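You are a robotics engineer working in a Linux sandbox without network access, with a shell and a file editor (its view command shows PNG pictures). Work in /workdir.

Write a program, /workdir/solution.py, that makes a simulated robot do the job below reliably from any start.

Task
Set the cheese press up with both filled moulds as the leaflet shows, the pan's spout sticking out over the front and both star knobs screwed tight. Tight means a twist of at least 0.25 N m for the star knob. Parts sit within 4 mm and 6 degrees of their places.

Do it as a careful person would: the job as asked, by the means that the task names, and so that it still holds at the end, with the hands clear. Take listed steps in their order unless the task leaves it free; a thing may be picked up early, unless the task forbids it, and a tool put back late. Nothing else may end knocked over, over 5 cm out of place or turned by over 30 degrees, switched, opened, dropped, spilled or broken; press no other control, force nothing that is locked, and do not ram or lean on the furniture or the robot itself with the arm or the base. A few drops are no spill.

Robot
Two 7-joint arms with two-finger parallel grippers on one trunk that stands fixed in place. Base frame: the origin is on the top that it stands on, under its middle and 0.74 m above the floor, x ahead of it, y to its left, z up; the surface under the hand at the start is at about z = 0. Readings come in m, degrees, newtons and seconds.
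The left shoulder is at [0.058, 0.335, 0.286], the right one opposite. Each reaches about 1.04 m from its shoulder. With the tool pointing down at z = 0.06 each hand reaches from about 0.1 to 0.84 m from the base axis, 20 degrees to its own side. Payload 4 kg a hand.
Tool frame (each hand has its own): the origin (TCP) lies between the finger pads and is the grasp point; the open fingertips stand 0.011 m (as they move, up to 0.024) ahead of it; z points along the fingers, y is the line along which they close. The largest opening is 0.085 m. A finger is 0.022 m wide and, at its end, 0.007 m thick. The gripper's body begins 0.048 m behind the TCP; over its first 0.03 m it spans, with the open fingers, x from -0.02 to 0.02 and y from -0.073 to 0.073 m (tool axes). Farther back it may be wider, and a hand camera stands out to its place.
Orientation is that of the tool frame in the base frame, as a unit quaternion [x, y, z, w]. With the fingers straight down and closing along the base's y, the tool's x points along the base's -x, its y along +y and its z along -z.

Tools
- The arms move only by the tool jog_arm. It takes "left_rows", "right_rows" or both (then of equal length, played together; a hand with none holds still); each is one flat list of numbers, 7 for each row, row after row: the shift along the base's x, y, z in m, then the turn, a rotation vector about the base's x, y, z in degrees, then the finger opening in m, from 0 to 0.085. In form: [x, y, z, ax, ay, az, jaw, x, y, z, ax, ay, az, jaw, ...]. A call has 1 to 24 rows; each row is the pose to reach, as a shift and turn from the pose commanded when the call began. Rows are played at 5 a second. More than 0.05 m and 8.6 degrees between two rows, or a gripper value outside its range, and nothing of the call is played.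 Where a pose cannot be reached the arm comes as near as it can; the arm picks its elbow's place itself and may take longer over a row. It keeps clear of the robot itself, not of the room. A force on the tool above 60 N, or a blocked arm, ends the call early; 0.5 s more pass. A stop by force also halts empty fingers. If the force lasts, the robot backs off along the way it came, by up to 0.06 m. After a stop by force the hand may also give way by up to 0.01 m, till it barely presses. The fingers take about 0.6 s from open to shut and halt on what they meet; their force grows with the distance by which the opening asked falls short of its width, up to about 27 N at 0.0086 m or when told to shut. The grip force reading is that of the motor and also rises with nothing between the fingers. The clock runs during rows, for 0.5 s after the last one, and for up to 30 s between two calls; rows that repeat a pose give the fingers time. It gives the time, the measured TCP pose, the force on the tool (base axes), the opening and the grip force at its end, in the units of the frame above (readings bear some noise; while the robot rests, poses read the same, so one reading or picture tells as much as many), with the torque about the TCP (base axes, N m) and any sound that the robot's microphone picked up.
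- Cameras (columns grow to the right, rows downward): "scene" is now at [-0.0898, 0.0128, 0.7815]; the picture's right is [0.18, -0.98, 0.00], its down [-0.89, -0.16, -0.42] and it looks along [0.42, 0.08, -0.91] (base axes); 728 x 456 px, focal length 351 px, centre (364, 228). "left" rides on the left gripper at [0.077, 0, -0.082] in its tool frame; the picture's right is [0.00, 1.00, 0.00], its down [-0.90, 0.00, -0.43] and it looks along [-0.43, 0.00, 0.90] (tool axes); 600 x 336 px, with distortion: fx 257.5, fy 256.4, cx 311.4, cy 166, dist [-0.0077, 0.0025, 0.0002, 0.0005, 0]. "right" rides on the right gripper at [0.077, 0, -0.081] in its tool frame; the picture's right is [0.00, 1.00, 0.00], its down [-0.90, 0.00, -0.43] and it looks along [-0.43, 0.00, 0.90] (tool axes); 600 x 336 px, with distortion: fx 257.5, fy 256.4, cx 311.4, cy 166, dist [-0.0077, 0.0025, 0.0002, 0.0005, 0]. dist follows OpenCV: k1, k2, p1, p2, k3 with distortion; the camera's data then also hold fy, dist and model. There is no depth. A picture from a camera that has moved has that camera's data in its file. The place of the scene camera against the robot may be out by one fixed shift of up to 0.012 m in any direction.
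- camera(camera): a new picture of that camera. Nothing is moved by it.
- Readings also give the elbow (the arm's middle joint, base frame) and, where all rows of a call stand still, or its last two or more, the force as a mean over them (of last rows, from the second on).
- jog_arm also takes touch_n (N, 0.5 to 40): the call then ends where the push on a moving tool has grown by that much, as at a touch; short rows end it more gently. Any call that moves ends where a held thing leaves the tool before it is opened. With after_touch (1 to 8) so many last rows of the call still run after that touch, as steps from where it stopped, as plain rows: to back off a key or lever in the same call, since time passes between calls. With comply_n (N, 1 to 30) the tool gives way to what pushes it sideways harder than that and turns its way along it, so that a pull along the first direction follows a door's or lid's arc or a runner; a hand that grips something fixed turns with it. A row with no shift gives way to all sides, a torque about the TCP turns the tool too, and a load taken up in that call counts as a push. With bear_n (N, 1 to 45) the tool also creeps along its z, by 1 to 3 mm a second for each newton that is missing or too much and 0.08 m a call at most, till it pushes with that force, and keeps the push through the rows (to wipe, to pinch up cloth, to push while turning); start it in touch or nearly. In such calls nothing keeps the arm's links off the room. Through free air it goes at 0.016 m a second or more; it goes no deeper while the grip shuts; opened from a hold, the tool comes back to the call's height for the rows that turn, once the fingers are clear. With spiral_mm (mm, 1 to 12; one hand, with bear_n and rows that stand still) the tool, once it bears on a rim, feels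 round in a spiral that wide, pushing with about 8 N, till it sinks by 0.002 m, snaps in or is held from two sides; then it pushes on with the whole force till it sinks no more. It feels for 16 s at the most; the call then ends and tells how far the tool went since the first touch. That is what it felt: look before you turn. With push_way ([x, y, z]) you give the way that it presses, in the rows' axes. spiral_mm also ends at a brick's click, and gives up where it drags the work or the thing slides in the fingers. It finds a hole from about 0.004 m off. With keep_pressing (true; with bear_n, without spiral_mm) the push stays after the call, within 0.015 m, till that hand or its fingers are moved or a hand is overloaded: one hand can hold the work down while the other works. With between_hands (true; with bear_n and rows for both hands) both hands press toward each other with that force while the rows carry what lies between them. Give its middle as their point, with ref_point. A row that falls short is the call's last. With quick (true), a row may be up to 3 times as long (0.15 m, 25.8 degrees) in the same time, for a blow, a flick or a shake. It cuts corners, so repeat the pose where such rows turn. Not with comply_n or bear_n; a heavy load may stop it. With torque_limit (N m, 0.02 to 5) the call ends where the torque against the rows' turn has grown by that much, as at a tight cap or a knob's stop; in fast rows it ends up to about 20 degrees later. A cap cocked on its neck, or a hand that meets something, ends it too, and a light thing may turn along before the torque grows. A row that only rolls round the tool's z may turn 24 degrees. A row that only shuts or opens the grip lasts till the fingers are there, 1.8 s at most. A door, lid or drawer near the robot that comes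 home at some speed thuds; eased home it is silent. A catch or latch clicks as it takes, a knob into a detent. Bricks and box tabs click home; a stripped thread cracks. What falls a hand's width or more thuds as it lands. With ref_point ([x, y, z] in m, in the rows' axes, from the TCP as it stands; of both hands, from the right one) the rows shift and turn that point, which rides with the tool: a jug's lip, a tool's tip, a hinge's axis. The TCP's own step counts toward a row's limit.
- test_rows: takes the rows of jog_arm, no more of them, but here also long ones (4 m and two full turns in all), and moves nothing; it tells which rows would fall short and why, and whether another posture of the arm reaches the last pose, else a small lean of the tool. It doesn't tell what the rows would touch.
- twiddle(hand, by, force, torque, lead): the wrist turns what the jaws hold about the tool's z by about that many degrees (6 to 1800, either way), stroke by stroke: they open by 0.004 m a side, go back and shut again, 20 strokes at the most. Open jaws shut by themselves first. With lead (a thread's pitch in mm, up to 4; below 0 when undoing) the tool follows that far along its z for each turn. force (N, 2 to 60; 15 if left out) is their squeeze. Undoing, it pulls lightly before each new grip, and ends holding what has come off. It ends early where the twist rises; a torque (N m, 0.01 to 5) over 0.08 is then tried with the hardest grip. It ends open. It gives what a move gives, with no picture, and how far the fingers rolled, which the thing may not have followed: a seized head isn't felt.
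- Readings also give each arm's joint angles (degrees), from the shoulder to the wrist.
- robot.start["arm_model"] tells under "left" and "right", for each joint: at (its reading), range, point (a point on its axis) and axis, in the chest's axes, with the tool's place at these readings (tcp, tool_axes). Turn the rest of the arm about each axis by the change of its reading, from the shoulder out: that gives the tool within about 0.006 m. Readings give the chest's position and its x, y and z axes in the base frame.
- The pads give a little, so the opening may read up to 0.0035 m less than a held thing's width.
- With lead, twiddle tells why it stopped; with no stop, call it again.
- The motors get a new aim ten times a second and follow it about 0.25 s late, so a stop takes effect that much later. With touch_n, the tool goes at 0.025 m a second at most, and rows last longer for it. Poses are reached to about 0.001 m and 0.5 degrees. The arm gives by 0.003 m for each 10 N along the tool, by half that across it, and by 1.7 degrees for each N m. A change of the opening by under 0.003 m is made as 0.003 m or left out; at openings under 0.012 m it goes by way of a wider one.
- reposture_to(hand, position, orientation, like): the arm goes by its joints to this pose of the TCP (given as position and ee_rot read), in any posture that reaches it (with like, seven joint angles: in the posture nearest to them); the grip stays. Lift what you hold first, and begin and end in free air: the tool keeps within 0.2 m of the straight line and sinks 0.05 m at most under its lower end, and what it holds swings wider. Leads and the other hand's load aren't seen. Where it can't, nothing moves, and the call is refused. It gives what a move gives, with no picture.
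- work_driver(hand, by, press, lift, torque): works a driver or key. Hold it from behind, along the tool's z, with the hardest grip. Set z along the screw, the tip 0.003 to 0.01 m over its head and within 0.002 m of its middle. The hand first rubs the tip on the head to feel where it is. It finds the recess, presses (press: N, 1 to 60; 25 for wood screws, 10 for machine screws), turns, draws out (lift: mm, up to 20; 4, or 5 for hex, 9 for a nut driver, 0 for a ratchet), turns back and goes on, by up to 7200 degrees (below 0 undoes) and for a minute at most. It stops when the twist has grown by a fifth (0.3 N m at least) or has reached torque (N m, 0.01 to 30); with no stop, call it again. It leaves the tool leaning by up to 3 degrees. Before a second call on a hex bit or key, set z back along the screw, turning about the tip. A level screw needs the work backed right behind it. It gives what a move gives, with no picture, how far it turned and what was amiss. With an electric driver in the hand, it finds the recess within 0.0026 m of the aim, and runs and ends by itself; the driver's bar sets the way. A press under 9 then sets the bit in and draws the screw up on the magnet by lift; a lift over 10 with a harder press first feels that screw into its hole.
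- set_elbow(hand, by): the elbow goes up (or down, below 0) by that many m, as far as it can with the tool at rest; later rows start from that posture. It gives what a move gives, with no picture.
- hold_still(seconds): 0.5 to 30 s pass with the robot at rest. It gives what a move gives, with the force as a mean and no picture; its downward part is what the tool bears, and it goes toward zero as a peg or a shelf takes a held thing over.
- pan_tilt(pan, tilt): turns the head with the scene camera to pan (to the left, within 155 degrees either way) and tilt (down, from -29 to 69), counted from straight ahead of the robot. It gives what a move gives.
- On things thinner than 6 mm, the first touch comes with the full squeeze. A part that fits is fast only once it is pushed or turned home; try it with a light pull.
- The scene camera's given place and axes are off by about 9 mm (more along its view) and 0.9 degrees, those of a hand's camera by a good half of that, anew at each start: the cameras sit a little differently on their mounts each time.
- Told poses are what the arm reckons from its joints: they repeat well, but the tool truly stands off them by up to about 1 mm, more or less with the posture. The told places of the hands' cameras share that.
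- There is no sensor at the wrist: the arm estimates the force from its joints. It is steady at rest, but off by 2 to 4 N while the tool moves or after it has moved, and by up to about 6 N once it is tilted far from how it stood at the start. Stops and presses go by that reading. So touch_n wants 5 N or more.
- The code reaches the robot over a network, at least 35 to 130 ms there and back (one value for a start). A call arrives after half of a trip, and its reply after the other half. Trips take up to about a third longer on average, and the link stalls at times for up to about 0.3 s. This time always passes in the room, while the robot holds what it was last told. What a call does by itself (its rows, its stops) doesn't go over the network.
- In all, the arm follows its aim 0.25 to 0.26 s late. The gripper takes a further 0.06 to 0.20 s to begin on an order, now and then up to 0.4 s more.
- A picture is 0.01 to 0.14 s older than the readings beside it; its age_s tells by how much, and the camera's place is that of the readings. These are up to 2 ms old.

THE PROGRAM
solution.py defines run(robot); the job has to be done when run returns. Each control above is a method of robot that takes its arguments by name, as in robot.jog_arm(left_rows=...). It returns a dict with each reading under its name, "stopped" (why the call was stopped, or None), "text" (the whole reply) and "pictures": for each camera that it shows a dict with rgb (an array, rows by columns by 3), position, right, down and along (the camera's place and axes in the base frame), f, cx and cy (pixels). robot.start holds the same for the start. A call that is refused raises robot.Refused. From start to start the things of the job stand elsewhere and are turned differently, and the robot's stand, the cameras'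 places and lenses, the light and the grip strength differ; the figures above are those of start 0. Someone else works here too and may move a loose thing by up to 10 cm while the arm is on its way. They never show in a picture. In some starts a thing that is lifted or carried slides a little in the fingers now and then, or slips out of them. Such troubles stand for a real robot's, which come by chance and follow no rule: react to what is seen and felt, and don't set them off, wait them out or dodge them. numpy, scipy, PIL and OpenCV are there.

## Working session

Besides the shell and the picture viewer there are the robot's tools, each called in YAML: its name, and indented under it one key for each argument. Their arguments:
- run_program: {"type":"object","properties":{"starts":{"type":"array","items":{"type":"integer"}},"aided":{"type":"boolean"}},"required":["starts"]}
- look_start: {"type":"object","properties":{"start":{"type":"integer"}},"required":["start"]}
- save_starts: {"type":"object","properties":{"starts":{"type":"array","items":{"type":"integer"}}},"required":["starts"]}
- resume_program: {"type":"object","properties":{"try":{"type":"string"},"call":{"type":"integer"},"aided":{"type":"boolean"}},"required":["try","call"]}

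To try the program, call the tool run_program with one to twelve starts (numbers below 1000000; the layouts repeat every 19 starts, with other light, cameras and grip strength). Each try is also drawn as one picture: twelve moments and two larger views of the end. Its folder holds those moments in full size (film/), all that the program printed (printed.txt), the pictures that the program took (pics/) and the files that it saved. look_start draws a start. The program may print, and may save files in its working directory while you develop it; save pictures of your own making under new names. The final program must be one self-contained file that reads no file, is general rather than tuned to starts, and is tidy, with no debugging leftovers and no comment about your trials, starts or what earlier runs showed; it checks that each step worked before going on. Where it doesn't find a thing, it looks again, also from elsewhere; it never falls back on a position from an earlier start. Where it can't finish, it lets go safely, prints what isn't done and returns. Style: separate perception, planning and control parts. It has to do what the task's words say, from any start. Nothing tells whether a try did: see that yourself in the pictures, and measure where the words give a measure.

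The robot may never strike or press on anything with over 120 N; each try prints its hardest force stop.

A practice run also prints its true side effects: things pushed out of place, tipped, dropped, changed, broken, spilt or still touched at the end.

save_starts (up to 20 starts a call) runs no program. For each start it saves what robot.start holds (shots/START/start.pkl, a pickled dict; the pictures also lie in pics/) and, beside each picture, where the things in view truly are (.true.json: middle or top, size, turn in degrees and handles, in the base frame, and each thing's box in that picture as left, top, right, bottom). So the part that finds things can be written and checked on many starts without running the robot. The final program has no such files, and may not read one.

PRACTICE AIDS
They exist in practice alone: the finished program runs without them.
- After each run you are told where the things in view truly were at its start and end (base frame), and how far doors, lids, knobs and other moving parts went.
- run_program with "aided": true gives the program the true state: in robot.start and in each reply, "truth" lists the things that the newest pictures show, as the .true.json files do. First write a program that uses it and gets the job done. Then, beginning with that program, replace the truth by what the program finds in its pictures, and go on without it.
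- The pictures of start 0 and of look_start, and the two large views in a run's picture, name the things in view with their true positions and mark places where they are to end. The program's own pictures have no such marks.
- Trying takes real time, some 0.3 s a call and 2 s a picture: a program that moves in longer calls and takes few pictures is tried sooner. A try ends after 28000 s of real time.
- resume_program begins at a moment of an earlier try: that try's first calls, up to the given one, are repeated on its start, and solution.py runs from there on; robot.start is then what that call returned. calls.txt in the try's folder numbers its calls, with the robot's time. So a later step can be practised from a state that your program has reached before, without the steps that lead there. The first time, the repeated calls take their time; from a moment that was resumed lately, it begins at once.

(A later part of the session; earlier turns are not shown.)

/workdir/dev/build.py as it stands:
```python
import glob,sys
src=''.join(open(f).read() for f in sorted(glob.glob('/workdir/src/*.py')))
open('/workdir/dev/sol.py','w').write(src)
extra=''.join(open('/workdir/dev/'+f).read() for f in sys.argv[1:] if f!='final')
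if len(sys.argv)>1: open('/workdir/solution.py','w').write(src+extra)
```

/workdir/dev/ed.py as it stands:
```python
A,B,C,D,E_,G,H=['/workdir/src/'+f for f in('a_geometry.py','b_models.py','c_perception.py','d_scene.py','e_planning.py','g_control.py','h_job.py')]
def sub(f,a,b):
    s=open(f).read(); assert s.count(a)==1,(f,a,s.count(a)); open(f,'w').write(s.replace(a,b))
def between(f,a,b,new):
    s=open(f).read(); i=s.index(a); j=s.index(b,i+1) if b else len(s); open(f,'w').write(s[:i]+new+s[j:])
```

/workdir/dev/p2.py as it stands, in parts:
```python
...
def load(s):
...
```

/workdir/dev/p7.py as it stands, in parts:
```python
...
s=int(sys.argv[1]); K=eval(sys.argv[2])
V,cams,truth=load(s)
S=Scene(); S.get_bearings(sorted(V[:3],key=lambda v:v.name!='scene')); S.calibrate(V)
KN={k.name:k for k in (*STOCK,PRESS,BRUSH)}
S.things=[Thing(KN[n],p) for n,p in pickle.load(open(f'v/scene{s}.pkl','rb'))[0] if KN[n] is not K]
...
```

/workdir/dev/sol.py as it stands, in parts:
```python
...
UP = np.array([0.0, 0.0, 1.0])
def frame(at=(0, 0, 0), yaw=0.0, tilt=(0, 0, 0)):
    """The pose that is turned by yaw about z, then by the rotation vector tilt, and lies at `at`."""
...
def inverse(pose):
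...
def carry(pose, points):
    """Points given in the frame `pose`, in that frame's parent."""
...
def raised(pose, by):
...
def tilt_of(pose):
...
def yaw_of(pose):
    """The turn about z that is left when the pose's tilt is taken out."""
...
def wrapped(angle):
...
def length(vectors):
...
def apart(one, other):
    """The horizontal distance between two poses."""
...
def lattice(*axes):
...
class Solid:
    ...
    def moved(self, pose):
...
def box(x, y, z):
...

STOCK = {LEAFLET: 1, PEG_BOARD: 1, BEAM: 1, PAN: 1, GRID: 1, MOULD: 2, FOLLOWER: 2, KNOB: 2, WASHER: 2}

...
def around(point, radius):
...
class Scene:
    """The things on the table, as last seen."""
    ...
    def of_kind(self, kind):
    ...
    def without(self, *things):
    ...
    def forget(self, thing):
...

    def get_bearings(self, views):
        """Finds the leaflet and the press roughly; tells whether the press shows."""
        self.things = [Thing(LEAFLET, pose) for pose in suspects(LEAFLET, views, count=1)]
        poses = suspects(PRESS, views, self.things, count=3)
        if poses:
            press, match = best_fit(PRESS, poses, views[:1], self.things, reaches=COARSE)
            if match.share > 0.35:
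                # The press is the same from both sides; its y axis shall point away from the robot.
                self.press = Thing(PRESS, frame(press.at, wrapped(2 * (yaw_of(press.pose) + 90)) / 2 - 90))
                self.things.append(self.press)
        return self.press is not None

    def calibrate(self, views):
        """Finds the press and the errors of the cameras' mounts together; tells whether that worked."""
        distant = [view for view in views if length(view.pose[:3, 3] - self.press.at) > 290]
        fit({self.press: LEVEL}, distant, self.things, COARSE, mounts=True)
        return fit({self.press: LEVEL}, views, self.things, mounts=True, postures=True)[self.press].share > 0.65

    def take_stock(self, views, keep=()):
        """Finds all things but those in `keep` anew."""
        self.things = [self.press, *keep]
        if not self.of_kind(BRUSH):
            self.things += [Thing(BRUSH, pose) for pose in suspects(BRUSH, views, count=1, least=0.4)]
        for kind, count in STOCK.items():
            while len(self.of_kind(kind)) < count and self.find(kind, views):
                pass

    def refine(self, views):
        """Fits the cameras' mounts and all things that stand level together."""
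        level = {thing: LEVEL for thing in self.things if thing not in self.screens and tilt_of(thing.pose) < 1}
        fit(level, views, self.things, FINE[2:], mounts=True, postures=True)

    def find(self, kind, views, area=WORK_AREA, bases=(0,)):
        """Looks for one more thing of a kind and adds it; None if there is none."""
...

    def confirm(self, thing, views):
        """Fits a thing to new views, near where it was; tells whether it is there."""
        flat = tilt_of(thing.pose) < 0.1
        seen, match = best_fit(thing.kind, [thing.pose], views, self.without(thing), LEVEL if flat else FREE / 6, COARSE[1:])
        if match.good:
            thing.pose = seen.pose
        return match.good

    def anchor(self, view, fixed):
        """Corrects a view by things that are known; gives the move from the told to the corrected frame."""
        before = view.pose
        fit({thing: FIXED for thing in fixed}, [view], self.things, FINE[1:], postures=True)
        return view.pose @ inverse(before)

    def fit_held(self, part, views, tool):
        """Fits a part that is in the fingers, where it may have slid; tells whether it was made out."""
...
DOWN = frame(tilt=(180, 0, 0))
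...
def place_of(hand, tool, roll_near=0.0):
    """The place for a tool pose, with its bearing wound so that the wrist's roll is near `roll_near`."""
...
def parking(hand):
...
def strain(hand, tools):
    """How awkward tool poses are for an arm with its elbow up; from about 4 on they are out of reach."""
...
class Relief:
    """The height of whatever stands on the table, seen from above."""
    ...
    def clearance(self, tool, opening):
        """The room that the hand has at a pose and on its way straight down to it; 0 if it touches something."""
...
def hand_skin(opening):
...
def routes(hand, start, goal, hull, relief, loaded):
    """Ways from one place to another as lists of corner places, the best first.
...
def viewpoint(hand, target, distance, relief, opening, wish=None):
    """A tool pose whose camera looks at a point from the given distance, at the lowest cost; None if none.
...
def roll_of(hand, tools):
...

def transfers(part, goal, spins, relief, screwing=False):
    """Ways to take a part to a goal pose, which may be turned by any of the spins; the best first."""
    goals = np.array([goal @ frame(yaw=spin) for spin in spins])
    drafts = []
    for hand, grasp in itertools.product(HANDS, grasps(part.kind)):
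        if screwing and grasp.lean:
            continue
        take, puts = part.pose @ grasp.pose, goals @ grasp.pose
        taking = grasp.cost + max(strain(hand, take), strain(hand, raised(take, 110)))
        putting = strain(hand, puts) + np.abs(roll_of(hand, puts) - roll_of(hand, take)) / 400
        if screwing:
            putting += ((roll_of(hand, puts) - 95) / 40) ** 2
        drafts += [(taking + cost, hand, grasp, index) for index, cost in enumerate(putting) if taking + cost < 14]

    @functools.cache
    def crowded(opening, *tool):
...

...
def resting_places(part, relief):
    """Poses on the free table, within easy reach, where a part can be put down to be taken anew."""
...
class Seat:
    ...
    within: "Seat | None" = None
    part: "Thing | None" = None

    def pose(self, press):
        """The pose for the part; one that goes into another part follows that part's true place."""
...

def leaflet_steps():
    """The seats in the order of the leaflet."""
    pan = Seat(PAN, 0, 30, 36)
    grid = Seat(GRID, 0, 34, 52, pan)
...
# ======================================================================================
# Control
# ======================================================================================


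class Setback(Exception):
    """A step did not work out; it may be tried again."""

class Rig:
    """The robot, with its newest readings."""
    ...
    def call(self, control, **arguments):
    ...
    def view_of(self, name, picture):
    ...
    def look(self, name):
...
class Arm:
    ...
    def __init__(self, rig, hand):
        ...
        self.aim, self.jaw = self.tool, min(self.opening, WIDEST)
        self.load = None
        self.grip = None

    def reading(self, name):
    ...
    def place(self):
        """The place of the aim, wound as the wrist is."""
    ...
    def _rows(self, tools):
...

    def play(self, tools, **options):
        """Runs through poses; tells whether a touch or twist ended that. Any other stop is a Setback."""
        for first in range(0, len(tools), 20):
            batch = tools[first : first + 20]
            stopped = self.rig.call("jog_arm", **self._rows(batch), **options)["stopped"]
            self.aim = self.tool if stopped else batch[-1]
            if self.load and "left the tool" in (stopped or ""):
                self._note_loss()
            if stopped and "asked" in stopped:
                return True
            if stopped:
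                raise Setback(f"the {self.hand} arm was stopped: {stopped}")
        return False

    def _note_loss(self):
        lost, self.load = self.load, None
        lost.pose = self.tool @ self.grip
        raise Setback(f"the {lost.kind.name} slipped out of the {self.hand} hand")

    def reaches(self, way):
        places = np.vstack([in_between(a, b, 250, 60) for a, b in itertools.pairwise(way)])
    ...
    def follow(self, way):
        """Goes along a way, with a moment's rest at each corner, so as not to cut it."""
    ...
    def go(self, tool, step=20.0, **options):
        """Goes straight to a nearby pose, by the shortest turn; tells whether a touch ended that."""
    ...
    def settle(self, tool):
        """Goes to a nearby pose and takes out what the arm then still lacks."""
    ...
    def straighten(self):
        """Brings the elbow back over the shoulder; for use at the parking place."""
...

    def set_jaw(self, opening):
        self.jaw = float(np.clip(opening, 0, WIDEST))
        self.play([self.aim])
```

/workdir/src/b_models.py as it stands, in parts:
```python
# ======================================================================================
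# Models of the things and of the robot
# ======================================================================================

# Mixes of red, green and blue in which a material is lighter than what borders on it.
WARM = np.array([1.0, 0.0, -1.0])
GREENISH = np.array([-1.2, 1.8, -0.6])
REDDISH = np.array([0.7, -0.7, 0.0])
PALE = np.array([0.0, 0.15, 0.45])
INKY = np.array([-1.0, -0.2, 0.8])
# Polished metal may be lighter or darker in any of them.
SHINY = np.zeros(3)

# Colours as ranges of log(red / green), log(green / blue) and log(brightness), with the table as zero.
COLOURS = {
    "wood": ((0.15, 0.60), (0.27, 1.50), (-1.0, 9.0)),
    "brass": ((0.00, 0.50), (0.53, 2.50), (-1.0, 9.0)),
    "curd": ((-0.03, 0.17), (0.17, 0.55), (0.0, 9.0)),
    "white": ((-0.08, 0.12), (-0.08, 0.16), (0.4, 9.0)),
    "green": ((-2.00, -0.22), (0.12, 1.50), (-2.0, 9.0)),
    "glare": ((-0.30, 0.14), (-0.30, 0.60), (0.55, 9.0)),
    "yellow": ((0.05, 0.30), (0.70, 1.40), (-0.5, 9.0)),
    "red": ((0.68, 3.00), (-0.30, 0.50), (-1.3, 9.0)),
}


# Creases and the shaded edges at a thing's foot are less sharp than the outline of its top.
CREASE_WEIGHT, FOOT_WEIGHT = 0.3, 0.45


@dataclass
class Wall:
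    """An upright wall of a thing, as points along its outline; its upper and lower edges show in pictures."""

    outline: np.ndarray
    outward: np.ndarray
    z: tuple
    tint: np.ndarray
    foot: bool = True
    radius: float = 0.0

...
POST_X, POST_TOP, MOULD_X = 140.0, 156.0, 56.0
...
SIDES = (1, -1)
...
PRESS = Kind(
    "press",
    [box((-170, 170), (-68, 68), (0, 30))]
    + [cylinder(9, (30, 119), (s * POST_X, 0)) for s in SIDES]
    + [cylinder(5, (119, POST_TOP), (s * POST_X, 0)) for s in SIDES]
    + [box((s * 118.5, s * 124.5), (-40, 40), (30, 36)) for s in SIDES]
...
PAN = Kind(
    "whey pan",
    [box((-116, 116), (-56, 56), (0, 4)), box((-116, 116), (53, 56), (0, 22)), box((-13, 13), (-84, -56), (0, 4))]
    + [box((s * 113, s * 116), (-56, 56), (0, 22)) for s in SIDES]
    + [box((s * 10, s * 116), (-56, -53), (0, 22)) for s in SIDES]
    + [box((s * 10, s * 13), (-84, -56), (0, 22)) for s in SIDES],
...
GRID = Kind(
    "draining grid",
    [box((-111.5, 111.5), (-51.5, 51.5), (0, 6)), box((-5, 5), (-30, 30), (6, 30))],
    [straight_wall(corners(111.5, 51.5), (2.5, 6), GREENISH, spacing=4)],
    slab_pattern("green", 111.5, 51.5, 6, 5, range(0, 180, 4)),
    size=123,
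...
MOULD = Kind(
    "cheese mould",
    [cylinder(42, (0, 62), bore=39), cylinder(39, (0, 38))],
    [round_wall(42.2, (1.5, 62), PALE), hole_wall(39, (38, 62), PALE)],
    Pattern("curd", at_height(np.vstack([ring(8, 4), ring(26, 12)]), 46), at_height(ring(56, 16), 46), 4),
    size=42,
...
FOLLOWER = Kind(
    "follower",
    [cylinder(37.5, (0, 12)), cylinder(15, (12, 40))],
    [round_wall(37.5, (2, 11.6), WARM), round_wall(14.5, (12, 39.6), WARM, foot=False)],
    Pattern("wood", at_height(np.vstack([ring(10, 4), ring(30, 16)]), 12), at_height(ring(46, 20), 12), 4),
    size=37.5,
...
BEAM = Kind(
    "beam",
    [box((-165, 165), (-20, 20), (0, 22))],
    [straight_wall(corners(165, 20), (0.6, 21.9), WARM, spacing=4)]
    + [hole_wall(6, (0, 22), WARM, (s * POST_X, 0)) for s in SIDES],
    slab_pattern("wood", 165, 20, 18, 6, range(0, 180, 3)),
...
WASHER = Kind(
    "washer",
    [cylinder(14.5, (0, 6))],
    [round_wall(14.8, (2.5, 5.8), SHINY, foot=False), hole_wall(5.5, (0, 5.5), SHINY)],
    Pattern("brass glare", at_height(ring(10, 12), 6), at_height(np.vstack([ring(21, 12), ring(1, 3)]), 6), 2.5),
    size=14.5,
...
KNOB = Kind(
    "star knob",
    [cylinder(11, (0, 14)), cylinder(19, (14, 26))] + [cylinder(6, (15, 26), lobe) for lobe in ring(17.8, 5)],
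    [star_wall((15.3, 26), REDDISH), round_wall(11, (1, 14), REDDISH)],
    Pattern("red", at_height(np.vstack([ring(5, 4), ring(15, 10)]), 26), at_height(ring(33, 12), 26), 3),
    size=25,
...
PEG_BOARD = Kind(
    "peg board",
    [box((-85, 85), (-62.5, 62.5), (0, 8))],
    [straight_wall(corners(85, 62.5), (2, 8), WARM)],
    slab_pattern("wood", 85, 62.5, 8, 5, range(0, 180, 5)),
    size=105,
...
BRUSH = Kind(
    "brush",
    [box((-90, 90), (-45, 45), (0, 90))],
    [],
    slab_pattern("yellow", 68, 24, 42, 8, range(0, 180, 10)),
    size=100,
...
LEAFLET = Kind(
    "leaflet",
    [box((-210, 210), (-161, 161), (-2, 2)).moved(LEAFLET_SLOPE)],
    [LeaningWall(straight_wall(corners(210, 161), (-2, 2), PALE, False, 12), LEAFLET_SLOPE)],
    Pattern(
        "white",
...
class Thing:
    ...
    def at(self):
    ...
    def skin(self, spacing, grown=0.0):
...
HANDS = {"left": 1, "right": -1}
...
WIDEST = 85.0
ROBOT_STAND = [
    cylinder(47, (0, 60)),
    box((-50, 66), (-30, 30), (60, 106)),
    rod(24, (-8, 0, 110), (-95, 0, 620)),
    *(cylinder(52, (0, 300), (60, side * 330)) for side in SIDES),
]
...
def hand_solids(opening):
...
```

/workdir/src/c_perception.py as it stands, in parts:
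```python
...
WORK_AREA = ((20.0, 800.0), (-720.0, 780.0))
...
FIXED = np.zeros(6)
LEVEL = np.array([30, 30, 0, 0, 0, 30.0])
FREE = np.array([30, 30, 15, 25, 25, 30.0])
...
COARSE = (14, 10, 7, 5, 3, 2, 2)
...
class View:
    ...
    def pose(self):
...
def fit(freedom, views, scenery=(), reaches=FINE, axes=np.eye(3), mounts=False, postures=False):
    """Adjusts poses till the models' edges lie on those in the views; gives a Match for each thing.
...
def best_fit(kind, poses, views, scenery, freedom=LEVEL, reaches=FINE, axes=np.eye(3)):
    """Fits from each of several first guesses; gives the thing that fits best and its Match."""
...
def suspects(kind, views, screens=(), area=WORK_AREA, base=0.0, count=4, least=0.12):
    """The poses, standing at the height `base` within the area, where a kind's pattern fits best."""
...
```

```bash
cd /workdir && cat dev/base.py dev/e5.py dev/e6.py dev/e7.py; for r in 007 008 009; do echo == $r; cut -c1-420 runs/${r}_start0/printed.txt | tail -22; done
```

```text
import numpy as np, pickle
from scipy.spatial.transform import Rotation as Rot
np.set_printoptions(suppress=True,linewidth=170)
DOWN = Rot.from_quat([0,1,0,0])
def ori(yaw=0, pitch=0):
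    return Rot.from_euler('z',yaw,degrees=True)*Rot.from_euler('y',-pitch,degrees=True)*DOWN
def tip(w): return 0.011+np.sqrt(0.057**2-(w/2-0.005)**2)-0.043
class R:
    def __init__(s, robot, yp=None):
        s.r=robot; s.last=robot.start
        if 'left_position' not in s.last: s.last=robot.hold_still(seconds=0.5)
        s.jaw={'left':0.085,'right':0.085}; s.log=[]
        s.yp=yp or {'left':(0,0),'right':(0,0)}; s.cmd={h:s.pose(h) for h in s.yp}
    def pose(s,h): return np.array(s.last[h+'_position']), Rot.from_quat(s.last[h+'_ee_rot'])
    def show(s,h,p,q,tag):
        p1,q1=s.pose(h)
        print(h[0],tag,np.round(p1*1000,1),'e',((p1-p)*1000).round(1),(q1*q.inv()).as_rotvec(degrees=True).round(1),'F',s.last[h+'_ft_force'],'M',s.last[h+'_moment'],'w',s.last[h+'_gripper_width'],s.last[h+'_grip_force'],s.last['stopped'] or '',[(k,v) for k,v in s.last.items() if 'sound' in k or 'heard' in k] or '')
    def go(s,h,p=None,yaw=None,pitch=None,jaw=None,step=0.04,astep=7.5,tag=None,**kw):
        p0,q0=s.cmd[h]; y0,t0=s.yp[h]
        p=p0 if p is None else np.array(p,float); yaw=y0 if yaw is None else yaw; pitch=t0 if pitch is None else pitch
        if jaw is not None: s.jaw[h]=jaw
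        n=max(1,int(np.ceil(max(np.linalg.norm(p-p0)/step,np.hypot(yaw-y0,pitch-t0)/astep))))
        W=[(p0+(p-p0)*i/n,ori(y0+(yaw-y0)*i/n,t0+(pitch-t0)*i/n)) for i in range(1,n+1)]
        for k in range(0,n,20):
            pa,qa=s.cmd[h]; rows=[]
            for pw,qw in W[k:k+20]: rows+=list(pw-pa)+list((qw*qa.inv()).as_rotvec(degrees=True))+[s.jaw[h]]
            s.last=s.r.jog_arm(**{h+'_rows':[float(x) for x in rows]},**kw)
            s.cmd[h]=(pw,qw)
            if s.last['stopped']: s.cmd[h]=s.pose(h); break
        s.yp[h]=(yaw,pitch)
        if tag or s.last['stopped']: s.show(h,p,ori(yaw,pitch),tag)
        return s.last
    def z(s,h,z,**kw): return s.go(h,[*s.cmd[h][0][:2],z],**kw)
    def pic(s,c,tag=''):
        s.last=s.r.hold_still(seconds=0.5)
        r=s.r.camera(camera=c); s.log.append((tag,c,r,s.last)); return r
    def save(s,name): pickle.dump(s.log,open(name,'wb'))
def run(robot):
    b=R(robot,{'left':(180,0),'right':(-180,0)})
    h='left'; b.jaw[h]=0.065
    for yaw,zt in ((180,0.020),(180,0.014),(162,0.020),(162,0.014),(171,0.018)):
        b.go(h,[0.464,-0.07,0.075],yaw,jaw=0.065); z=zt+0.0217
        b.z(h,z,step=0.01); b.go(h,jaw=0,tag=f'shut {yaw} {zt}'); b.z(h,z+0.003,tag='lift'); b.pic(h,'k held')
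        b.last=robot.hold_still(seconds=5); b.show(h,*b.cmd[h],'wait'); b.pic(h,'k held')
        b.z(h,z,step=0.002); b.go(h,jaw=0.065); b.z(h,0.075); b.pic(h,'k left')
    b.save('e5.pkl')
def run(robot):
    b=R(robot,{'left':(180,0),'right':(-180,0)})
    h='left'; b.jaw[h]=0.065
    def kn(): return [(t['centre'],t['yaw'],t['tilt']) for t in robot.camera(camera='scene')['truth'] if 'knob' in t['name']]
    z=0.018+0.0217
    b.go(h,[0.464,-0.07,z],step=0.01); b.go(h,jaw=0,tag='shut'); b.z(h,0.22,tag='lift')
    b.go(h,[0.265,0.14,0.22]);  b.z(h,0.156+z-0.008+0.005,tag='hover'); b.pic(h,'k hover')
    b.z(h,0.17,step=0.002,touch_n=6,tag='place'); b.pic(h,'k down')
    for i in range(5):
        r=robot.twiddle(hand=h,by=720,lead=1.5,torque=0.4,force=25); b.last=r; b.cmd[h]=b.pose(h)
        print([l for l in r['text'].split('\n') if not l.startswith(('left_','right_','chest','head'))], r['left_position'],r['left_ft_force'],r['left_moment'],r['left_gripper_width'],r['left_joint angles'])
        b.pic(h,'tw'); print(kn())
    b.save('e6.pkl')
def run(robot):
    b=R(robot); h='left'
    x=b.pose(h)[1].apply([-1,0,0]); y0=np.degrees(np.arctan2(x[1],x[0])); b.yp[h]=(y0,0); print(y0,b.last['left_joint angles'])
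    def kn(): return [(t['yaw']) for t in robot.camera(camera='left')['truth'] if 'knob' in t['name'] and t['centre'][2]>0.1]
    b.go(h,jaw=0,tag='shut')
    def rep(a):
        r=robot.hold_still(seconds=0.6); x=Rot.from_quat(r['left_ee_rot']).apply([-1,0,0])
        print(a,round(np.degrees(np.arctan2(x[1],x[0]))-y0,1),'Mz',r['left_moment'][2],kn(),r['left_gripper_width'],b.last['stopped'] or '',b.last.get('heard',''))
    for a in (0,2,4,8,14,22,30,40,30,20,14,10,6,3,0,-3,-6,-10,-15,-20,-30):
        b.go(h,yaw=y0+a,astep=2); rep(a)
    b.go(h,jaw=0.07); rep(0)
    for t in (1.0,1.5,2.5):
        r=robot.twiddle(hand=h,by=90,lead=1.5,torque=t,force=25)
        print(t,[l for l in r['text'].split('\n') if not l.startswith(('left_','right_','chest','head'))],kn())
== 007
l shut 180 0.02 [463.9 -70.8  41.2] e [-0.1 -0.8 -0.5] [ 0.1 -0.1  0. ] F [-1.5, -2.1, 3.2] M [0.36, -0.08, 0.19] w 0.0484 26.7  
l lift [463.9 -70.7  44.1] e [-0.1 -0.7 -0.6] [ 0.1 -0.1  0. ] F [-1.8, -3.4, 1.2] M [0.41, -0.18, 0.01] w 0.0484 26.9  
l wait [464.  -70.8  44. ] e [ 0.  -0.8 -0.7] [ 0.1 -0.1  0. ] F [-1.7, -3.3, 1.2] M [0.39, -0.15, 0.01] w 0.0484 26.8  
l shut 180 0.014 [463.4 -70.2  35.3] e [-0.6 -0.2 -0.4] [ 0.1 -0.1  0. ] F [-0.5, -0.8, 3.0] M [-0.11, -0.23, 0.07] w 0.048 26.7  
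l lift [464.2 -70.   38.4] e [ 0.2  0.  -0.3] [ 0.1 -0.1  0. ] F [0.6, -1.2, 2.1] M [0.06, 0.1, -0.13] w 0.048 27.0  
l wait [464.1 -70.   38.1] e [ 0.1  0.  -0.6] [ 0.1 -0.1  0. ] F [0.6, -1.2, 2.1] M [0.05, 0.09, -0.14] w 0.048 26.7  
l shut 162 0.02 [464.2 -70.3  41.6] e [ 0.2 -0.3 -0.1] [ 0.2 -0.1  0.2] F [-1.1, -0.7, 2.8] M [-0.09, -0.21, 0.02] w 0.046 27.5  
l lift [464.5 -70.8  44.6] e [ 0.5 -0.8 -0.1] [ 0.2 -0.1  0.2] F [-0.7, -1.8, 1.9] M [0.12, -0.06, 0.05] w 0.046 27.2  
l wait [464.3 -70.9  44.6] e [ 0.3 -0.9 -0.1] [ 0.2 -0.1  0.2] F [-0.8, -1.7, 1.8] M [0.11, -0.09, 0.04] w 0.046 27.0  
l shut 162 0.014 [463.7 -70.7  35.2] e [-0.3 -0.7 -0.5] [ 0.2 -0.1  0.2] F [-0.4, -1.7, 1.0] M [0.36, -0.15, -0.11] w 0.046 26.3  
l lift [463.6 -70.5  38.7] e [-0.4 -0.5 -0. ] [ 0.2 -0.1  0.2] F [-0.7, -1.8, 1.1] M [0.11, -0.04, -0.09] w 0.046 27.4  
l wait [463.6 -70.5  38.4] e [-0.4 -0.5 -0.3] [ 0.2 -0.1  0.2] F [-0.7, -1.8, 1.1] M [0.12, -0.06, -0.1] w 0.046 26.3  
l shut 171 0.018 [464.  -70.6  39.5] e [ 0.  -0.6 -0.2] [-0.  -0.   0.1] F [-2.1, -1.3, 3.1] M [0.12, -0.38, -0.17] w 0.0476 27.0  
l lift [463.5 -70.   42.5] e [-0.5  0.  -0.2] [-0.  -0.   0.1] F [-1.6, -0.5, 1.7] M [0.13, -0.34, -0.1] w 0.0476 27.0  
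l wait [463.6 -70.1  42.4] e [-0.4 -0.1 -0.3] [-0.  -0.   0.1] F [-1.5, -0.5, 1.7] M [0.1, -0.34, -0.08] w 0.0476 26.5  
== 008
l shut [465.2 -70.1  39.2] e [ 1.2 -0.1 -0.5] [-0.1 -0.2 -0.3] F [-1.0, -3.6, 1.5] M [0.43, -0.07, -0.05] w 0.0484 27.6  
l lift [464.9 -69.9 218.5] e [ 0.9  0.1 -1.5] [ 0.1  0.3 -0.3] F [-2.2, -2.8, 3.0] M [0.33, -0.33, -0.08] w 0.0484 26.6  
l hover [266.3 140.  192.6] e [ 1.3  0.  -0.1] [ 0.1  0.2 -0.3] F [-0.7, -1.9, 2.6] M [0.07, -0.14, 0.05] w 0.0484 27.0  
l place [264.7 139.7 185.9] e [-0.3 -0.3 15.9] [ 0.1  0.2 -0.3] F [-4.9, -3.7, 1.2] M [0.36, -0.4, 0.06] w 0.0484 26.4 stopped in row 6 (left hand): the force on the tool changed by as much as was asked; the commanded pose now lies on the row's line, as far along as the tool got 
['time_s: 312.2', 'fingers rolled: 720.0', 'strokes: 5'] [0.2654, 0.1397, 0.1828] [-0.1, -2.3, 2.0] [0.19, -0.14, 0.02] 0.0708 [-18.4, 26.6, -81.2, 124.1, 32.5, 56.5, 98.6]
[([0.263, 0.14, 0.166], -90.0, 0), ([0.434, -0.14, 0.022], -85.0, 0)]
['time_s: 374.8', 'fingers rolled: 720.0', 'strokes: 6'] [0.2644, 0.1395, 0.18] [-1.7, -2.3, 2.6] [0.34, -0.33, -0.19] 0.0708 [-17.0, 26.5, -80.5, 124.4, 33.1, 56.3, 98.0]
[([0.263, 0.14, 0.163], -90.0, 0), ([0.434, -0.14, 0.022], -85.0, 0)]
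['time_s: 434.4', 'fingers rolled: 612.0', 'strokes: 6', 'stopped: the twist at the wrist rose to the torque asked for'] [0.2663, 0.1404, 0.1782] [-2.7, -0.8, 0.3] [0.2, -0.35, 0.0] 0.0708 [-17.1, 41.1, -93.8, 124.7, 46.1, 67.8, 133.0]
[([0.264, 0.138, 0.16], -18.0, 0), ([0.434, -0.14, 0.022], -85.0, 0)]
['time_s: 447.6', 'fingers rolled: 1.0', 'strokes: 2', 'stopped: the twist at the wrist rose to the torque asked for'] [0.2663, 0.1405, 0.1782] [0.1, -0.8, 1.8] [0.21, -0.06, 0.02] 0.068 [-17.7, 42.0, -94.6, 124.8, 46.5, 68.1, 134.6]
[([0.264, 0.138, 0.16], -20.0, 0), ([0.434, -0.14, 0.022], -85.0, 0)]
['time_s: 461.0', 'fingers rolled: 1.0', 'strokes: 2', 'stopped: the twist at the wrist rose to the torque asked for'] [0.2664, 0.1405, 0.1778] [-2.2, -3.8, 2.8] [0.59, -0.33, -0.09] 0.0676 [-17.8, 43.3, -95.5, 124.7, 47.1, 69.1, 137.4]
[([0.264, 0.138, 0.16], -23.0, 0), ([0.434, -0.14, 0.022], -85.0, 0)]
== 009
8 8.0 Mz -0.13 [-71.0] 0.0472  
14 13.9 Mz -0.14 [-65.0] 0.0472  
22 21.8 Mz -0.01 [-57.0] 0.0472  
30 30.0 Mz -0.15 [-49.0] 0.0472  
40 39.8 Mz 0.11 [-39.0] 0.0472  
30 30.0 Mz -0.07 [-49.0] 0.0472  
20 20.2 Mz -0.02 [-58.0] 0.0472  
14 14.1 Mz -0.1 [-64.0] 0.0472  
10 10.2 Mz -0.03 [-68.0] 0.0472  
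6 6.0 Mz 0.09 [-72.0] 0.0472  
3 3.2 Mz -0.09 [-75.0] 0.0472  
0 0.1 Mz -0.07 [-78.0] 0.0472  
-3 -3.2 Mz 0.04 [-81.0] 0.0472  
-6 -6.0 Mz 0.0 [-84.0] 0.0472  
-10 -10.2 Mz -0.07 [-88.0] 0.0472  
-15 -15.1 Mz -0.07 [-93.0] 0.0472  
-20 -19.9 Mz 0.03 [-98.0] 0.0472  
-30 -29.9 Mz 0.01 [-108.0] 0.0472  
0 -29.9 Mz 0.08 [-108.0] 0.0708  
1.0 ['time_s: 510.9', 'stops so far: 1, the hardest at 60 N', 'fingers rolled: 90.0', 'strokes: 2'] [163.0]
1.5 ['time_s: 526.2', 'stops so far: 1, the hardest at 60 N', 'fingers rolled: 90.0', 'strokes: 2'] [160.0]
2.5 ['time_s: 569.5', 'stops so far: 1, the hardest at 60 N', 'fingers rolled: 72.0', 'strokes: 2', 'stopped: the grip shut on nothing'] [166.0]
```

```bash
cd /workdir && df -h . | tail -1 && python - <<'E'
import sys; sys.path.insert(0,'dev')
from ed import *
between(G,'    def play(self','    def reaches','''    def play(self, tools, **options):
        """Runs through poses; tells whether a touch ended that. Any other stop, and a lost load, is a Setback."""
        for first in range(0, len(tools), 20):
            batch = tools[first : first + 20]
            stopped = self.rig.call("jog_arm", **self._rows(batch), **options)["stopped"] or ""
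            self.aim = self.tool if stopped or "bear_n" in options else batch[-1]
            if self.load:
                self.load.pose = self.tool @ self.grip
                if "left the tool" in stopped or self.opening < self.least_opening:
                    lost, self.load = self.load, None
                    raise Loss(lost, f"the {lost.kind.name} slipped out of the {self.hand} hand")
            if "asked" in stopped:
                return True
            if stopped:
                raise Setback(f"the {self.hand} arm was stopped: {stopped}")
        return False

''')
sub(G,'''        self.load = None
        self.grip = None
''','''        self.load = self.grip = self.least_opening = None
''')
sub(G,'''class Rig:''','''class Loss(Setback):
    """A part is not where it was thought to be."""

    def __init__(self, part, message):
        super().__init__(message)
        self.part = part


class Rig:''')
between(G,'    def set_jaw',None,'''    def set_jaw(self, opening):
        if opening != self.jaw:
            self.jaw = opening
            self.play([self.aim])

    def lower(self, tool):
        """Goes down to a pose, but stops at a touch; gives the height that is then left."""
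        self.go(tool, step=5.0, touch_n=TOUCH)
        return self.tool[2, 3] - tool[2, 3]

    def feel_in(self, width):
        """Feels round for the hole that the load has missed, and lets it sink in."""
        down = [0.0, 0.0, -1.0]
        rows = self._rows([self.aim] * 2)
        self.rig.call("jog_arm", **rows, bear_n=TOUCH, spiral_mm=width, push_way=down)
        self.aim = self.tool
        self.play([self.aim])

    def take(self, part, grasp):
        """Shuts the fingers on a part and checks the width that they find."""
        self.set_jaw(0.0)
        if not max(grasp.width - 4, 1.2) < self.opening < grasp.width + 4:
            width = self.opening
            self.set_jaw(grasp.opening)
            raise Loss(part, f"the {self.hand} hand found {width:.0f} mm instead of the {part.kind.name}")
        self.load, self.grip, self.least_opening = part, inverse(grasp.pose), 0.5 * self.opening

    def release(self, opening):
        self.load = None
        self.set_jaw(opening)

    def turn_load(self, angle):
        """Turns the load about its own axis while bearing lightly on it."""
        start = self.aim @ self.grip
        angles = np.linspace(0, angle, int(abs(angle) / 7.5) + 2)[1:]
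        self.play([start @ frame(yaw=angle) @ inverse(self.grip) for angle in angles[:24]], bear_n=4)

    def load_is_fast(self):
        """Tries the load with a light pull."""
        start = self.aim
        self.go(raised(start, 1.0))
        fast = self.go(raised(start, 7.0), step=1.0, touch_n=TOUCH - 1)
        self.aim = self.tool
        self.go(start, step=2.0)
        return fast

    def twiddle(self, angle):
        """Screws on what lies between the jaws; gives the angle rolled and whether the full twist was reached."""
        reply = self.rig.call("twiddle", hand=self.hand, by=angle, lead=THREAD_PITCH, torque=TWIST, force=25)
        self.aim, self.jaw = self.tool, min(self.opening, WIDEST)
        stopped = reply["stopped"] or ""
        if stopped and "torque asked" not in stopped:
            raise Setback(f"screwing was stopped: {stopped}")
        return float(reply["fingers rolled"]), bool(stopped)
''')
sub(G,'''class Setback(Exception):''','''TOUCH = 7.0
THREAD_PITCH = 1.5
TWIST = 0.6


class Setback(Exception):''')
sub(G,"range(0, len(tools), 20)","range(0, len(tools), 24)"); sub(G,"first + 20]","first + 24]")
sub(G,'''# Control
# ======================================================================================

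''','''# Control
# ======================================================================================
''')
open(H,'w').write('''

# ======================================================================================
# The job
# ======================================================================================


class Workplace:
    """Moves the hands about among the things on the table, and looks at those."""

    def __init__(self, robot):
        self.rig, self.scene = Rig(robot), Scene()
        self.arms = self.rig.arms
        self.unknown = [box(*WORK_AREA, (0, POST_TOP))]

    def other(self, arm):
        return next(other for other in self.arms.values() if other is not arm)

    def relief(self, *ignored, beside=None):
        """All that a hand has to keep clear of; `beside` is the arm that stays where it is."""
        solids = ROBOT_STAND + self.unknown + self.scene.room()
        solids += [solid for thing in self.scene.without(*ignored) for solid in thing.solids]
        if beside:
            solids += [solid.moved(beside.tool) for solid in hand_solids(beside.opening)]
        return Relief(solids)

    def travel(self, arm, tool):
        hull = hand_skin(round(arm.opening))
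        if arm.load:
            hull = np.vstack([hull, Thing(arm.load.kind, arm.grip).skin(8)])
        relief = self.relief(arm.load, beside=self.other(arm))
        arm.aim = arm.tool
        for way in routes(arm.hand, arm.place, place_of(arm.hand, tool), hull, relief, bool(arm.load))[:8]:
            if arm.reaches(way):
                return arm.follow(way)
        raise OutOfReach(f"the {arm.hand} hand has no way to {tool[:3, 3].round()}")

    def park(self, arm):
        if length(arm.tool[:3, 3] - parking(arm.hand)[:3, 3]) > 20:
            self.travel(arm, parking(arm.hand))
            arm.straighten()

    def look_at(self, arm, target, distance, wish=None):
        """Takes a picture of a point with a hand's camera; a list with the view, or an empty one."""
        relief = self.relief(beside=self.other(arm))
        tool = viewpoint(arm.hand, np.array(target, float), distance, relief, WIDEST, wish)
        if tool is None:
            return []
        try:
            self.travel(arm, tool)
        except OutOfReach:
            return []
        arm.set_jaw(WIDEST)
        return [self.rig.look(arm.hand)]

    def survey(self, shift=(0, 0)):
        """Pictures of the whole table and of the press, with all three cameras."""
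        for arm in self.arms.values():
            self.park(arm)
        views = [self.rig.look("scene")]
        for hand, side in HANDS.items():
            arm, middle = self.arms[hand], self.scene.press.at + UP * 30
            end = middle + (0, side * 120, 0)
            for x, y in ((270, 470), (570, 450), (520, 130)):
                views += self.look_at(arm, (x + shift[0], side * y + shift[1], 0), 430)
            for target, distance, roll in ((middle, 330, 90), (end, 220, 70), (end, 220, -20), (middle, 300, -100)):
                views += self.look_at(arm, target, distance, with_roll(hand, roll))
            views += self.look_at(arm, (170, side * 110, 0), 400)
            self.park(arm)
        return views

    def study(self, point, distance=280):
        """Pictures of one spot from three sides, and from the head."""
        arm = self.arms["left" if point[1] > 0 else "right"]
        self.park(self.other(arm))
        rolls = sorted((-100, 0, 100), key=lambda roll: roll * np.sign(roll_of(arm.hand, arm.tool)), reverse=True)
        views = [self.rig.look("scene")]
        for roll in rolls:
            views += self.look_at(arm, point, distance, with_roll(arm.hand, roll))
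        return views + [self.rig.look("scene")]

    def get_to_know(self):
        """Finds the press, calibrates the cameras on it, and finds the other things."""
        pictures = self.rig.robot.start["pictures"]
        self.scene.get_bearings([self.rig.view_of(name, pictures[name]) for name in self.rig.cameras if name in pictures])
        for arm in self.arms.values():
            self.park(arm)
        for pan, tilt in ((None, None), (0, 62), (30, 62), (-30, 62)):
            if tilt:
                self.rig.call("pan_tilt", pan=pan, tilt=tilt)
            if self.scene.get_bearings([self.rig.look("scene")]):
                self.unknown = [box(*WORK_AREA, (0, 70))]
                views = self.survey()
                if self.scene.calibrate(views):
                    self.scene.take_stock(views)
                    self.scene.refine(views)
                    self.unknown = []
                    return
        raise Setback("the press is nowhere to be seen")

    def hunt(self, kind, last_seen=None):
        """Looks for one more part of a kind: round where it was last seen, then all over the table."""
        if last_seen is not None:
            spot = np.array([*last_seen[:2], min(last_seen[2], 60)])
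            for distance, radius in ((300, 150), (420, 300)):
                if self.scene.find_any_way(kind, self.study(spot, distance), around(spot, radius)):
                    return
        for shift in ((0, 0), (-60, 70)):
            if self.scene.find_any_way(kind, self.survey(shift), WORK_AREA):
                return
        raise Setback(f"a {kind.name} is nowhere to be seen")


class Job:
    """Brings the parts to their seats, one after the other."""

    TRIES_PER_SEAT = 8

    def __init__(self, robot):
        self.place = Workplace(robot)
        self.rig, self.scene, self.arms = self.place.rig, self.place.scene, self.place.arms
        self.seats = leaflet_steps()
        self.missing = []

    @property
    def seated(self):
        return [seat.part for seat in self.seats if seat.part]

    def work(self):
        self.place.get_to_know()
        setbacks = {seat: 0 for seat in self.seats}
        while seat := next((seat for seat in self.seats if not seat.done), None):
            try:
                self.serve(seat)
            except Setback as setback:
                print(f"{seat.kind.name}: {setback}")
                setbacks[seat] += 1
                if setbacks[seat] >= self.TRIES_PER_SEAT:
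                    raise
                if isinstance(setback, Loss):
                    self.write_off(setback.part)
                self.free_hands()

    def write_off(self, part):
        """Notes that a part has to be looked for."""
        self.scene.forget(part)
        self.missing.append(part)
        for seat in self.seats:
            if seat.part is part:
                seat.part, seat.done = None, False

    def free_hands(self):
        """Puts down what a hand still holds, and lifts the hands out of the things."""
        for arm in self.arms.values():
            if arm.load:
                try:
                    self.put_aside(arm)
                except Loss as loss:
                    self.write_off(loss.part)
            if arm.tool[2, 3] < 230:
                arm.aim = arm.tool
                arm.go(raised(arm.aim, min(70, 240 - arm.tool[2, 3])))

    def serve(self, seat):
        while self.missing:
            part = self.missing.pop()
            self.place.hunt(part.kind, part.at)
        if not seat.part:
            arm, transfer = self.fetch(seat)
            if seat.kind is KNOB:
                self.start_thread(arm, seat, transfer)
            else:
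                self.set_in(arm, seat, transfer)
        if seat.kind is KNOB:
            self.tighten(seat)
        seat.done = True
        print(f"{seat.kind.name}: done")

    # ---- Taking a part ---------------------------------------------------------------

    def plan(self, seat):
        """The loose part that suits a seat best, and how to bring it there."""
        parts = [part for part in self.scene.of_kind(seat.kind) if part not in self.seated]
        if not parts:
            self.place.hunt(seat.kind)
            return self.plan(seat)
        choices = []
        for part in parts:
            found = transfers(part, seat.pose(self.scene.press), seat.kind.spins, self.place.relief(part), seat.kind is KNOB)
            choices += [(part, transfer) for transfer in found]
        if not choices:
            raise Setback("there is no way to take it")
        return min(choices, key=lambda choice: choice[1].cost + apart(choice[0].pose, choice[1].goal) / 500)

    def fetch(self, seat):
        part, transfer = self.plan(seat)
        arm, grasp = self.arms[transfer.hand], transfer.grasp
        self.place.park(self.place.other(arm))
        planned = part.pose
        self.place.travel(arm, raised(planned @ grasp.pose, 110))
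        arm.set_jaw(grasp.opening)
        views = []
        for height in (110, clear_of(part, grasp) + 12):
            arm.settle(raised(part.pose @ grasp.pose, height))
            views.append(self.rig.look(arm.hand))
            if not self.scene.confirm(part, views):
                raise Loss(part, "it is not where it was")
            if apart(part.pose, planned) > 6:
                raise Setback("it has been moved")
        self.scene.review([*views, self.rig.look("scene")], self.scene.without(part, *self.seated))
        take = part.pose @ grasp.pose
        if not self.place.relief(part).clearance(take, grasp.opening):
            raise Setback("something is in the fingers' way")
        arm.settle(raised(take, height - 6))
        if arm.lower(take) > 2.0:
            raise Loss(part, "the fingers met something on their way down")
        arm.take(part, grasp)
        return arm, transfer

    # ---- Putting it in its place -----------------------------------------------------

    def line_up(self, arm, seat, goal):
        """Brings the load over its seat and measures both; gives the tool's pose that would seat it."""
        part = arm.load
        hover = raised(goal, seat.mouth - seat.z + 16)
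        self.place.travel(arm, hover @ inverse(arm.grip))
        views = [self.rig.look(arm.hand), self.rig.look("scene")]
        if part.kind is BEAM:
            helper = self.place.other(arm)
            end = max((carry(hover, (s * POST_X, 0, 0)) for s in SIDES), key=lambda end: end[1] * HANDS[helper.hand])
            views += self.place.look_at(helper, end, 240)
        correction, *_ = [self.scene.anchor(view, [self.scene.press, *self.seated]) for view in views]
        tool = correction @ arm.tool
        part.pose = tool @ arm.grip
        if not self.scene.fit_held(part, views, tool):
            raise Setback("it does not sit in the fingers as it should")
        arm.grip = inverse(tool) @ part.pose
        if part.kind.round or part.kind is KNOB:
            goal = frame(goal[:3, 3], yaw_of(part.pose))
        return inverse(correction) @ goal @ inverse(arm.grip)

    def set_in(self, arm, seat, transfer):
        part, depth = arm.load, seat.mouth - seat.z
        for _ in range(3):
            put = self.line_up(arm, seat, transfer.goal)
            arm.settle(raised(put, depth + 4))
            left = arm.lower(raised(put, 0.3))
            if left > 2.0:
                arm.feel_in(3)
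                left = arm.tool[2, 3] - put[2, 3]
            if left < 2.0:
                break
            arm.go(raised(put, depth + 16), step=8)
        else:
            raise Setback("it does not go in")
        arm.release(transfer.grasp.opening)
        part.pose = frame((*part.at[:2], seat.z), yaw_of(part.pose))
        arm.go(raised(arm.aim, 80), step=16)
        views = [self.rig.look(arm.hand), self.rig.look("scene")]
        for view in views:
            self.scene.anchor(view, [self.scene.press, *self.seated])
        if not self.scene.confirm(part, views) or not seat.holds(part, self.scene.press):
            raise Loss(part, "it does not sit in its place")
        seat.part = part

    def put_aside(self, arm):
        part = arm.load
        relief = self.place.relief(part)
        for spot in resting_places(part, relief):
            put = spot @ frame(yaw=yaw_of(part.pose)) @ inverse(arm.grip)
            if strain(arm.hand, put) < 2 and relief.clearance(put, arm.opening + 16):
                self.place.travel(arm, raised(put, 30))
                arm.lower(raised(put, -2))
                break
        arm.release(min(arm.opening + 16, WIDEST))
        raise Loss(part, "it was put aside")

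    # ---- The knobs -------------------------------------------------------------------

    def start_thread(self, arm, seat, transfer):
        part = arm.load
        for _ in range(3):
            put = self.line_up(arm, seat, transfer.goal)
            arm.settle(raised(put, seat.mouth - seat.z + 4))
            arm.lower(raised(put, 3))
            arm.turn_load(-175)
            if arm.load_is_fast():
                break
            arm.go(raised(arm.aim, 16), step=8)
        else:
            raise Setback("it does not catch the thread")
        arm.release(transfer.grasp.opening)
        part.pose = frame((*seat.pose(self.scene.press)[:2, 3], part.at[2]), yaw_of(part.pose))
        seat.part = part

    def tighten(self, seat):
        knob = seat.part
        arm = min(self.arms.values(), key=lambda arm: apart(arm.tool, knob.pose))
        arm.settle(frame((*knob.at[:2], arm.tool[2, 3]), yaw_of(arm.tool @ DOWN)) @ DOWN)
        start = arm.tool[2, 3]
        for _ in range(8):
            rolled, tight = arm.twiddle(720)
            if tight and rolled < 15:
                break
        else:
            raise Setback("it does not get tight")
        knob.pose = raised(knob.pose, arm.tool[2, 3] - start)
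        arm.go(raised(arm.aim, 70), step=16)

    def leave(self):
        """Lets go safely, takes the hands away, and tells what is not done."""
        for step in (self.free_hands, *(functools.partial(self.place.park, arm) for arm in self.arms.values())):
            try:
                step()
            except Setback as setback:
                print(f"While leaving: {setback}")
        undone = [seat.kind.name for seat in self.seats if not seat.done]
        print("Not done: " + ", ".join(undone) if undone else "The press is set up.")


def run(robot):
    job = Job(robot)
    try:
        job.work()
    except Setback as setback:
        print(f"Giving up: {setback}")
    job.leave()
''')
sub(G,'''class Loss(Setback):''','''class OutOfReach(Setback):
    """An arm cannot get to where it should."""


class Loss(Setback):''')
sub(E_,'''    part: "Thing | None" = None
''','''    part: "Thing | None" = None
    done: bool = False
''')
sub(E_,'''

def leaflet_steps''','''
    def holds(self, part, press):
        """Whether a part sits in this place."""
        error = inverse(press.pose @ frame((self.x, 0, self.z))) @ part.pose
        askew = min(abs(wrapped(yaw_of(error) - spin)) for spin in self.kind.spins) * (len(self.kind.spins) < 3)
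        return length(error[:2, 3]) < 3.2 and abs(error[2, 3]) < 2.5 and max(tilt_of(error), askew) < 3.5


def leaflet_steps''')
sub(E_,'''def transfers(''','''def with_roll(hand, roll):
    """A cost for tool poses that keeps the wrist near one roll."""
    return lambda tool: ((roll_of(hand, tool) - roll) / 25) ** 2


def clear_of(part, grasp):
    """How far over a grasp the fingertips are just above the part."""
    tips = carry(part.pose @ grasp.pose, lattice([-11, 11], [-grasp.opening / 2, grasp.opening / 2], [25]))
    return part.skin(10)[:, 2].max() - tips[..., 2].min()


def transfers(''')
sub(E_,"((roll_of(hand, puts) - 95) / 40) ** 2","((roll_of(hand, puts) - 85) / 40) ** 2")
between(D,'    def get_bearings','    def calibrate','''    def room(self):
        """The wall, which stands right behind the leaflet."""
        return [box((leaflet.at[0] + 105, 1000), (-1000, 1000), (0, 1500)) for leaflet in self.of_kind(LEAFLET)]

    def get_bearings(self, views):
        """Finds the leaflet and the press roughly; tells whether the press shows."""
        leaflets = [Thing(LEAFLET, pose) for pose in suspects(LEAFLET, views, count=1)]
        self.things, self.press = leaflets or self.of_kind(LEAFLET), None
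        poses = suspects(PRESS, views, self.things, count=3)
        if poses:
            press, match = best_fit(PRESS, poses, views[:1], self.things, reaches=COARSE)
            if match.share > 0.35:
                # The press is the same from both sides; its y axis shall point away from the robot.
                self.press = Thing(PRESS, frame(press.at, wrapped(2 * (yaw_of(press.pose) + 90)) / 2 - 90))
                self.things.append(self.press)
        return self.press is not None

''')
between(D,'    def take_stock','    def refine','''    def take_stock(self, views):
        """Finds all things round the press."""
        rough = self.of_kind(LEAFLET)
        self.things = [self.press] + [Thing(BRUSH, pose) for pose in suspects(BRUSH, views, count=1, least=0.4)]
        if not self.find(LEAFLET, views):
            self.things += rough
        for kind, count in STOCK.items():
            while len(self.of_kind(kind)) < count and self.find(kind, views):
                pass

''')
sub(D,"STOCK = {LEAFLET: 1, PEG_BOARD","STOCK = {PEG_BOARD")
between(D,'    def confirm','    def anchor','''    def find_any_way(self, kind, views, area):
        """Looks for a part that may lie on other things."""
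        return self.find(kind, views, area) or self.find(kind, views, area, (30, 60, 100, 140))

    def confirm(self, thing, views):
        """Fits a thing to the views, near where it was; tells whether the newest shows it there."""
        others, freedom = self.without(thing), LEVEL if tilt_of(thing.pose) < 0.1 else FREE / 6
        seen, _ = best_fit(thing.kind, [thing.pose], views, others, freedom, COARSE[1:])
        there = all(match.good or match.expected < 12 for match in (self.match(seen, view, others) for view in views))
        if there:
            thing.pose = seen.pose
        return there

    @staticmethod
    def match(thing, view, others):
        return fit({thing: FIXED}, [view], others, (2,))[thing]

    def review(self, views, things):
        """Follows those of the things that have been moved."""
        for thing in things:
            if thing.kind in STOCK and thing.kind is not WASHER:
                match = fit({thing: FIXED}, views, self.things, (3,))[thing]
                if match.expected > 25 and match.share < 0.3:
                    self.forget(thing)
                    found = self.find(thing.kind, views, around(thing.at, 130))
                    if found:
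                        thing.pose = found.pose
                        self.forget(found)
                    self.things.append(thing)

''')
sub('dev/p7.py','(*STOCK,PRESS,BRUSH)','(*STOCK,PRESS,BRUSH,LEAFLET)')
E
cat > dev/t_dbg.py <<'E'


# ---- development wrapper (not part of the final program)
import pickle, time, traceback
np.set_printoptions(suppress=True,linewidth=200,precision=1)
_NAMES={'whey pan':PAN,'draining grid':GRID,'filled cheese mould':MOULD,'wooden follower':FOLLOWER,'thick washer':WASHER,'press beam':BEAM,'star knob':KNOB}
_MID={PAN:(0,-14,11),GRID:(0,0,15),MOULD:(0,0,31),FOLLOWER:(0,0,20),WASHER:(0,0,3),BEAM:(0,0,11),KNOB:(0,0,14)}
class _Spy:
    def __init__(s,robot): s._r=robot; s.start=robot.start; s.Refused=robot.Refused; s.log=[('start',{},robot.start)]; s.truth=[]
    def __getattr__(s,n):
        def f(**k):
            try: r=getattr(s._r,n)(**k)
            except s._r.Refused as e:
                s.log.append((n,k,('refused',str(e)))); raise
            keep=dict(r)
            if n!='camera': keep.pop('pictures',None)
            else: keep['pictures']={c:{**p,'rgb':cv2.imencode('.png',np.ascontiguousarray(p['rgb']))[1]} for c,p in r['pictures'].items()}
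            s.log.append((n,k,keep))
            if r.get('truth'):
                t=r['truth']; s.truth=(t['things'] if isinstance(t,dict) else t)+s.truth[:30]
            if n=='twiddle' or 'spiral_mm' in k or r.get('stopped') or any('heard' in q or 'sound' in q for q in r):
                h=k.get('hand') or ('left' if 'left_rows' in k else 'right')
                _say('  *',n,[l[:110] for l in r['text'].split('\n') if not l.startswith(('left_','right_','chest','head','time'))],np.array(r.get(h+'_position',0))*1000,r.get(h+'_ft_force'))
            return r
        return f
_LINES=[]
def _say(*a): _LINES.append(f"[{len(_spy.log)}] "+' '.join(str(x) for x in a))
def _err(t):
    T=[x for x in _spy.truth[:14] if _NAMES.get(x['name']) is t.kind]
    if not T: return ''
    c=carry(t.pose,_MID[t.kind]); x=min(T,key=lambda x:length(np.array(x['centre'])*1000-c))
    return f"err{c-np.array(x['centre'])*1000} tilt {tilt_of(t.pose):.1f}/{x['tilt']}"
def _wrap(cls,name,after):
    f=getattr(cls,name)
    def g(self,*a,**k):
        r=f(self,*a,**k); after(self,r,*a); return r
    setattr(cls,name,g)
def _pl(T): return f"({T[0,3]:.1f},{T[1,3]:.1f},{T[2,3]:.1f}) y{yaw_of(T):.1f} t{tilt_of(T):.1f}"
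def _m(S,t,V): return [f"{m.share:.2f}/{m.expected:.0f}" for m in (S.match(t,v,S.without(t)) for v in V)]
_wrap(Scene,'confirm',lambda S,r,t,V:_say(' confirm',t.kind.name,r,_pl(t.pose),_m(S,t,V),_err(t)))
_wrap(Scene,'fit_held',lambda S,r,t,V,tool:_say(' held',r,_pl(t.pose),_m(S,t,V),_err(t),'slack',V[0].slack[:3]))
_wrap(Scene,'find',lambda S,r,k,*a:_say(' find',k.name,r and _pl(r.pose)))
_wrap(Arm,'lower',lambda A,r,t:_say(' lower left',round(r,1),A.tool[:2,3]-t[:2,3],A.reading('ft_force')))
_wrap(Arm,'take',lambda A,r,p,g:_say(' take',round(A.opening,1),A.reading('joint angles')))
_wrap(Arm,'load_is_fast',lambda A,r:_say(' fast',r,_pl(A.load.pose)))
_wrap(Job,'plan',lambda J,r,s:_say('plan',s.kind.name,_pl(r[0].pose),r[1].hand,'lean',r[1].grasp.lean,'open',r[1].grasp.opening,'cost',round(r[1].cost,2),'t',J.rig.readings['time_s']))
_run=run; _print=print
def print(*a): _say('>>',*a); ('done' in str(a[0])[-6:]) or _print(f"[{len(_spy.log)}]",*a)
def run(robot):
    global _spy
    _spy=_Spy(robot); t0=time.process_time()
    try: _run(_spy)
    except Exception: _print(traceback.format_exc()[-1500:])
    finally:
        _print('cpu',round(time.process_time()-t0),'calls',len(_spy.log))
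        open('trace.txt','w').write('\n'.join(_LINES)+'\n'); pickle.dump(_spy.log,open('log.pkl','wb'))
E
python dev/build.py t_dbg.py && python -c "import solution" && python - <<'E'
import pickle
L=pickle.load(open('/workdir/runs/008_start0/e6.pkl','rb'))
print([k for k in L[3][3].keys()])
E
```

```text
/dev/vda        252G  1.9G   80G   3% /
['stopped', 'text', 'time_s', 'left_position', 'left_ee_rot', 'left_ft_force', 'left_mean force', 'left_moment', 'left_gripper_width', 'left_grip_force', 'left_joint angles', 'left_elbow', 'right_position', 'right_ee_rot', 'right_ft_force', 'right_mean force', 'right_moment', 'right_gripper_width', 'right_grip_force', 'right_joint angles', 'right_elbow', 'chest position', 'chest axes', 'head pan, tilt', 'truth', 'pictures']
```

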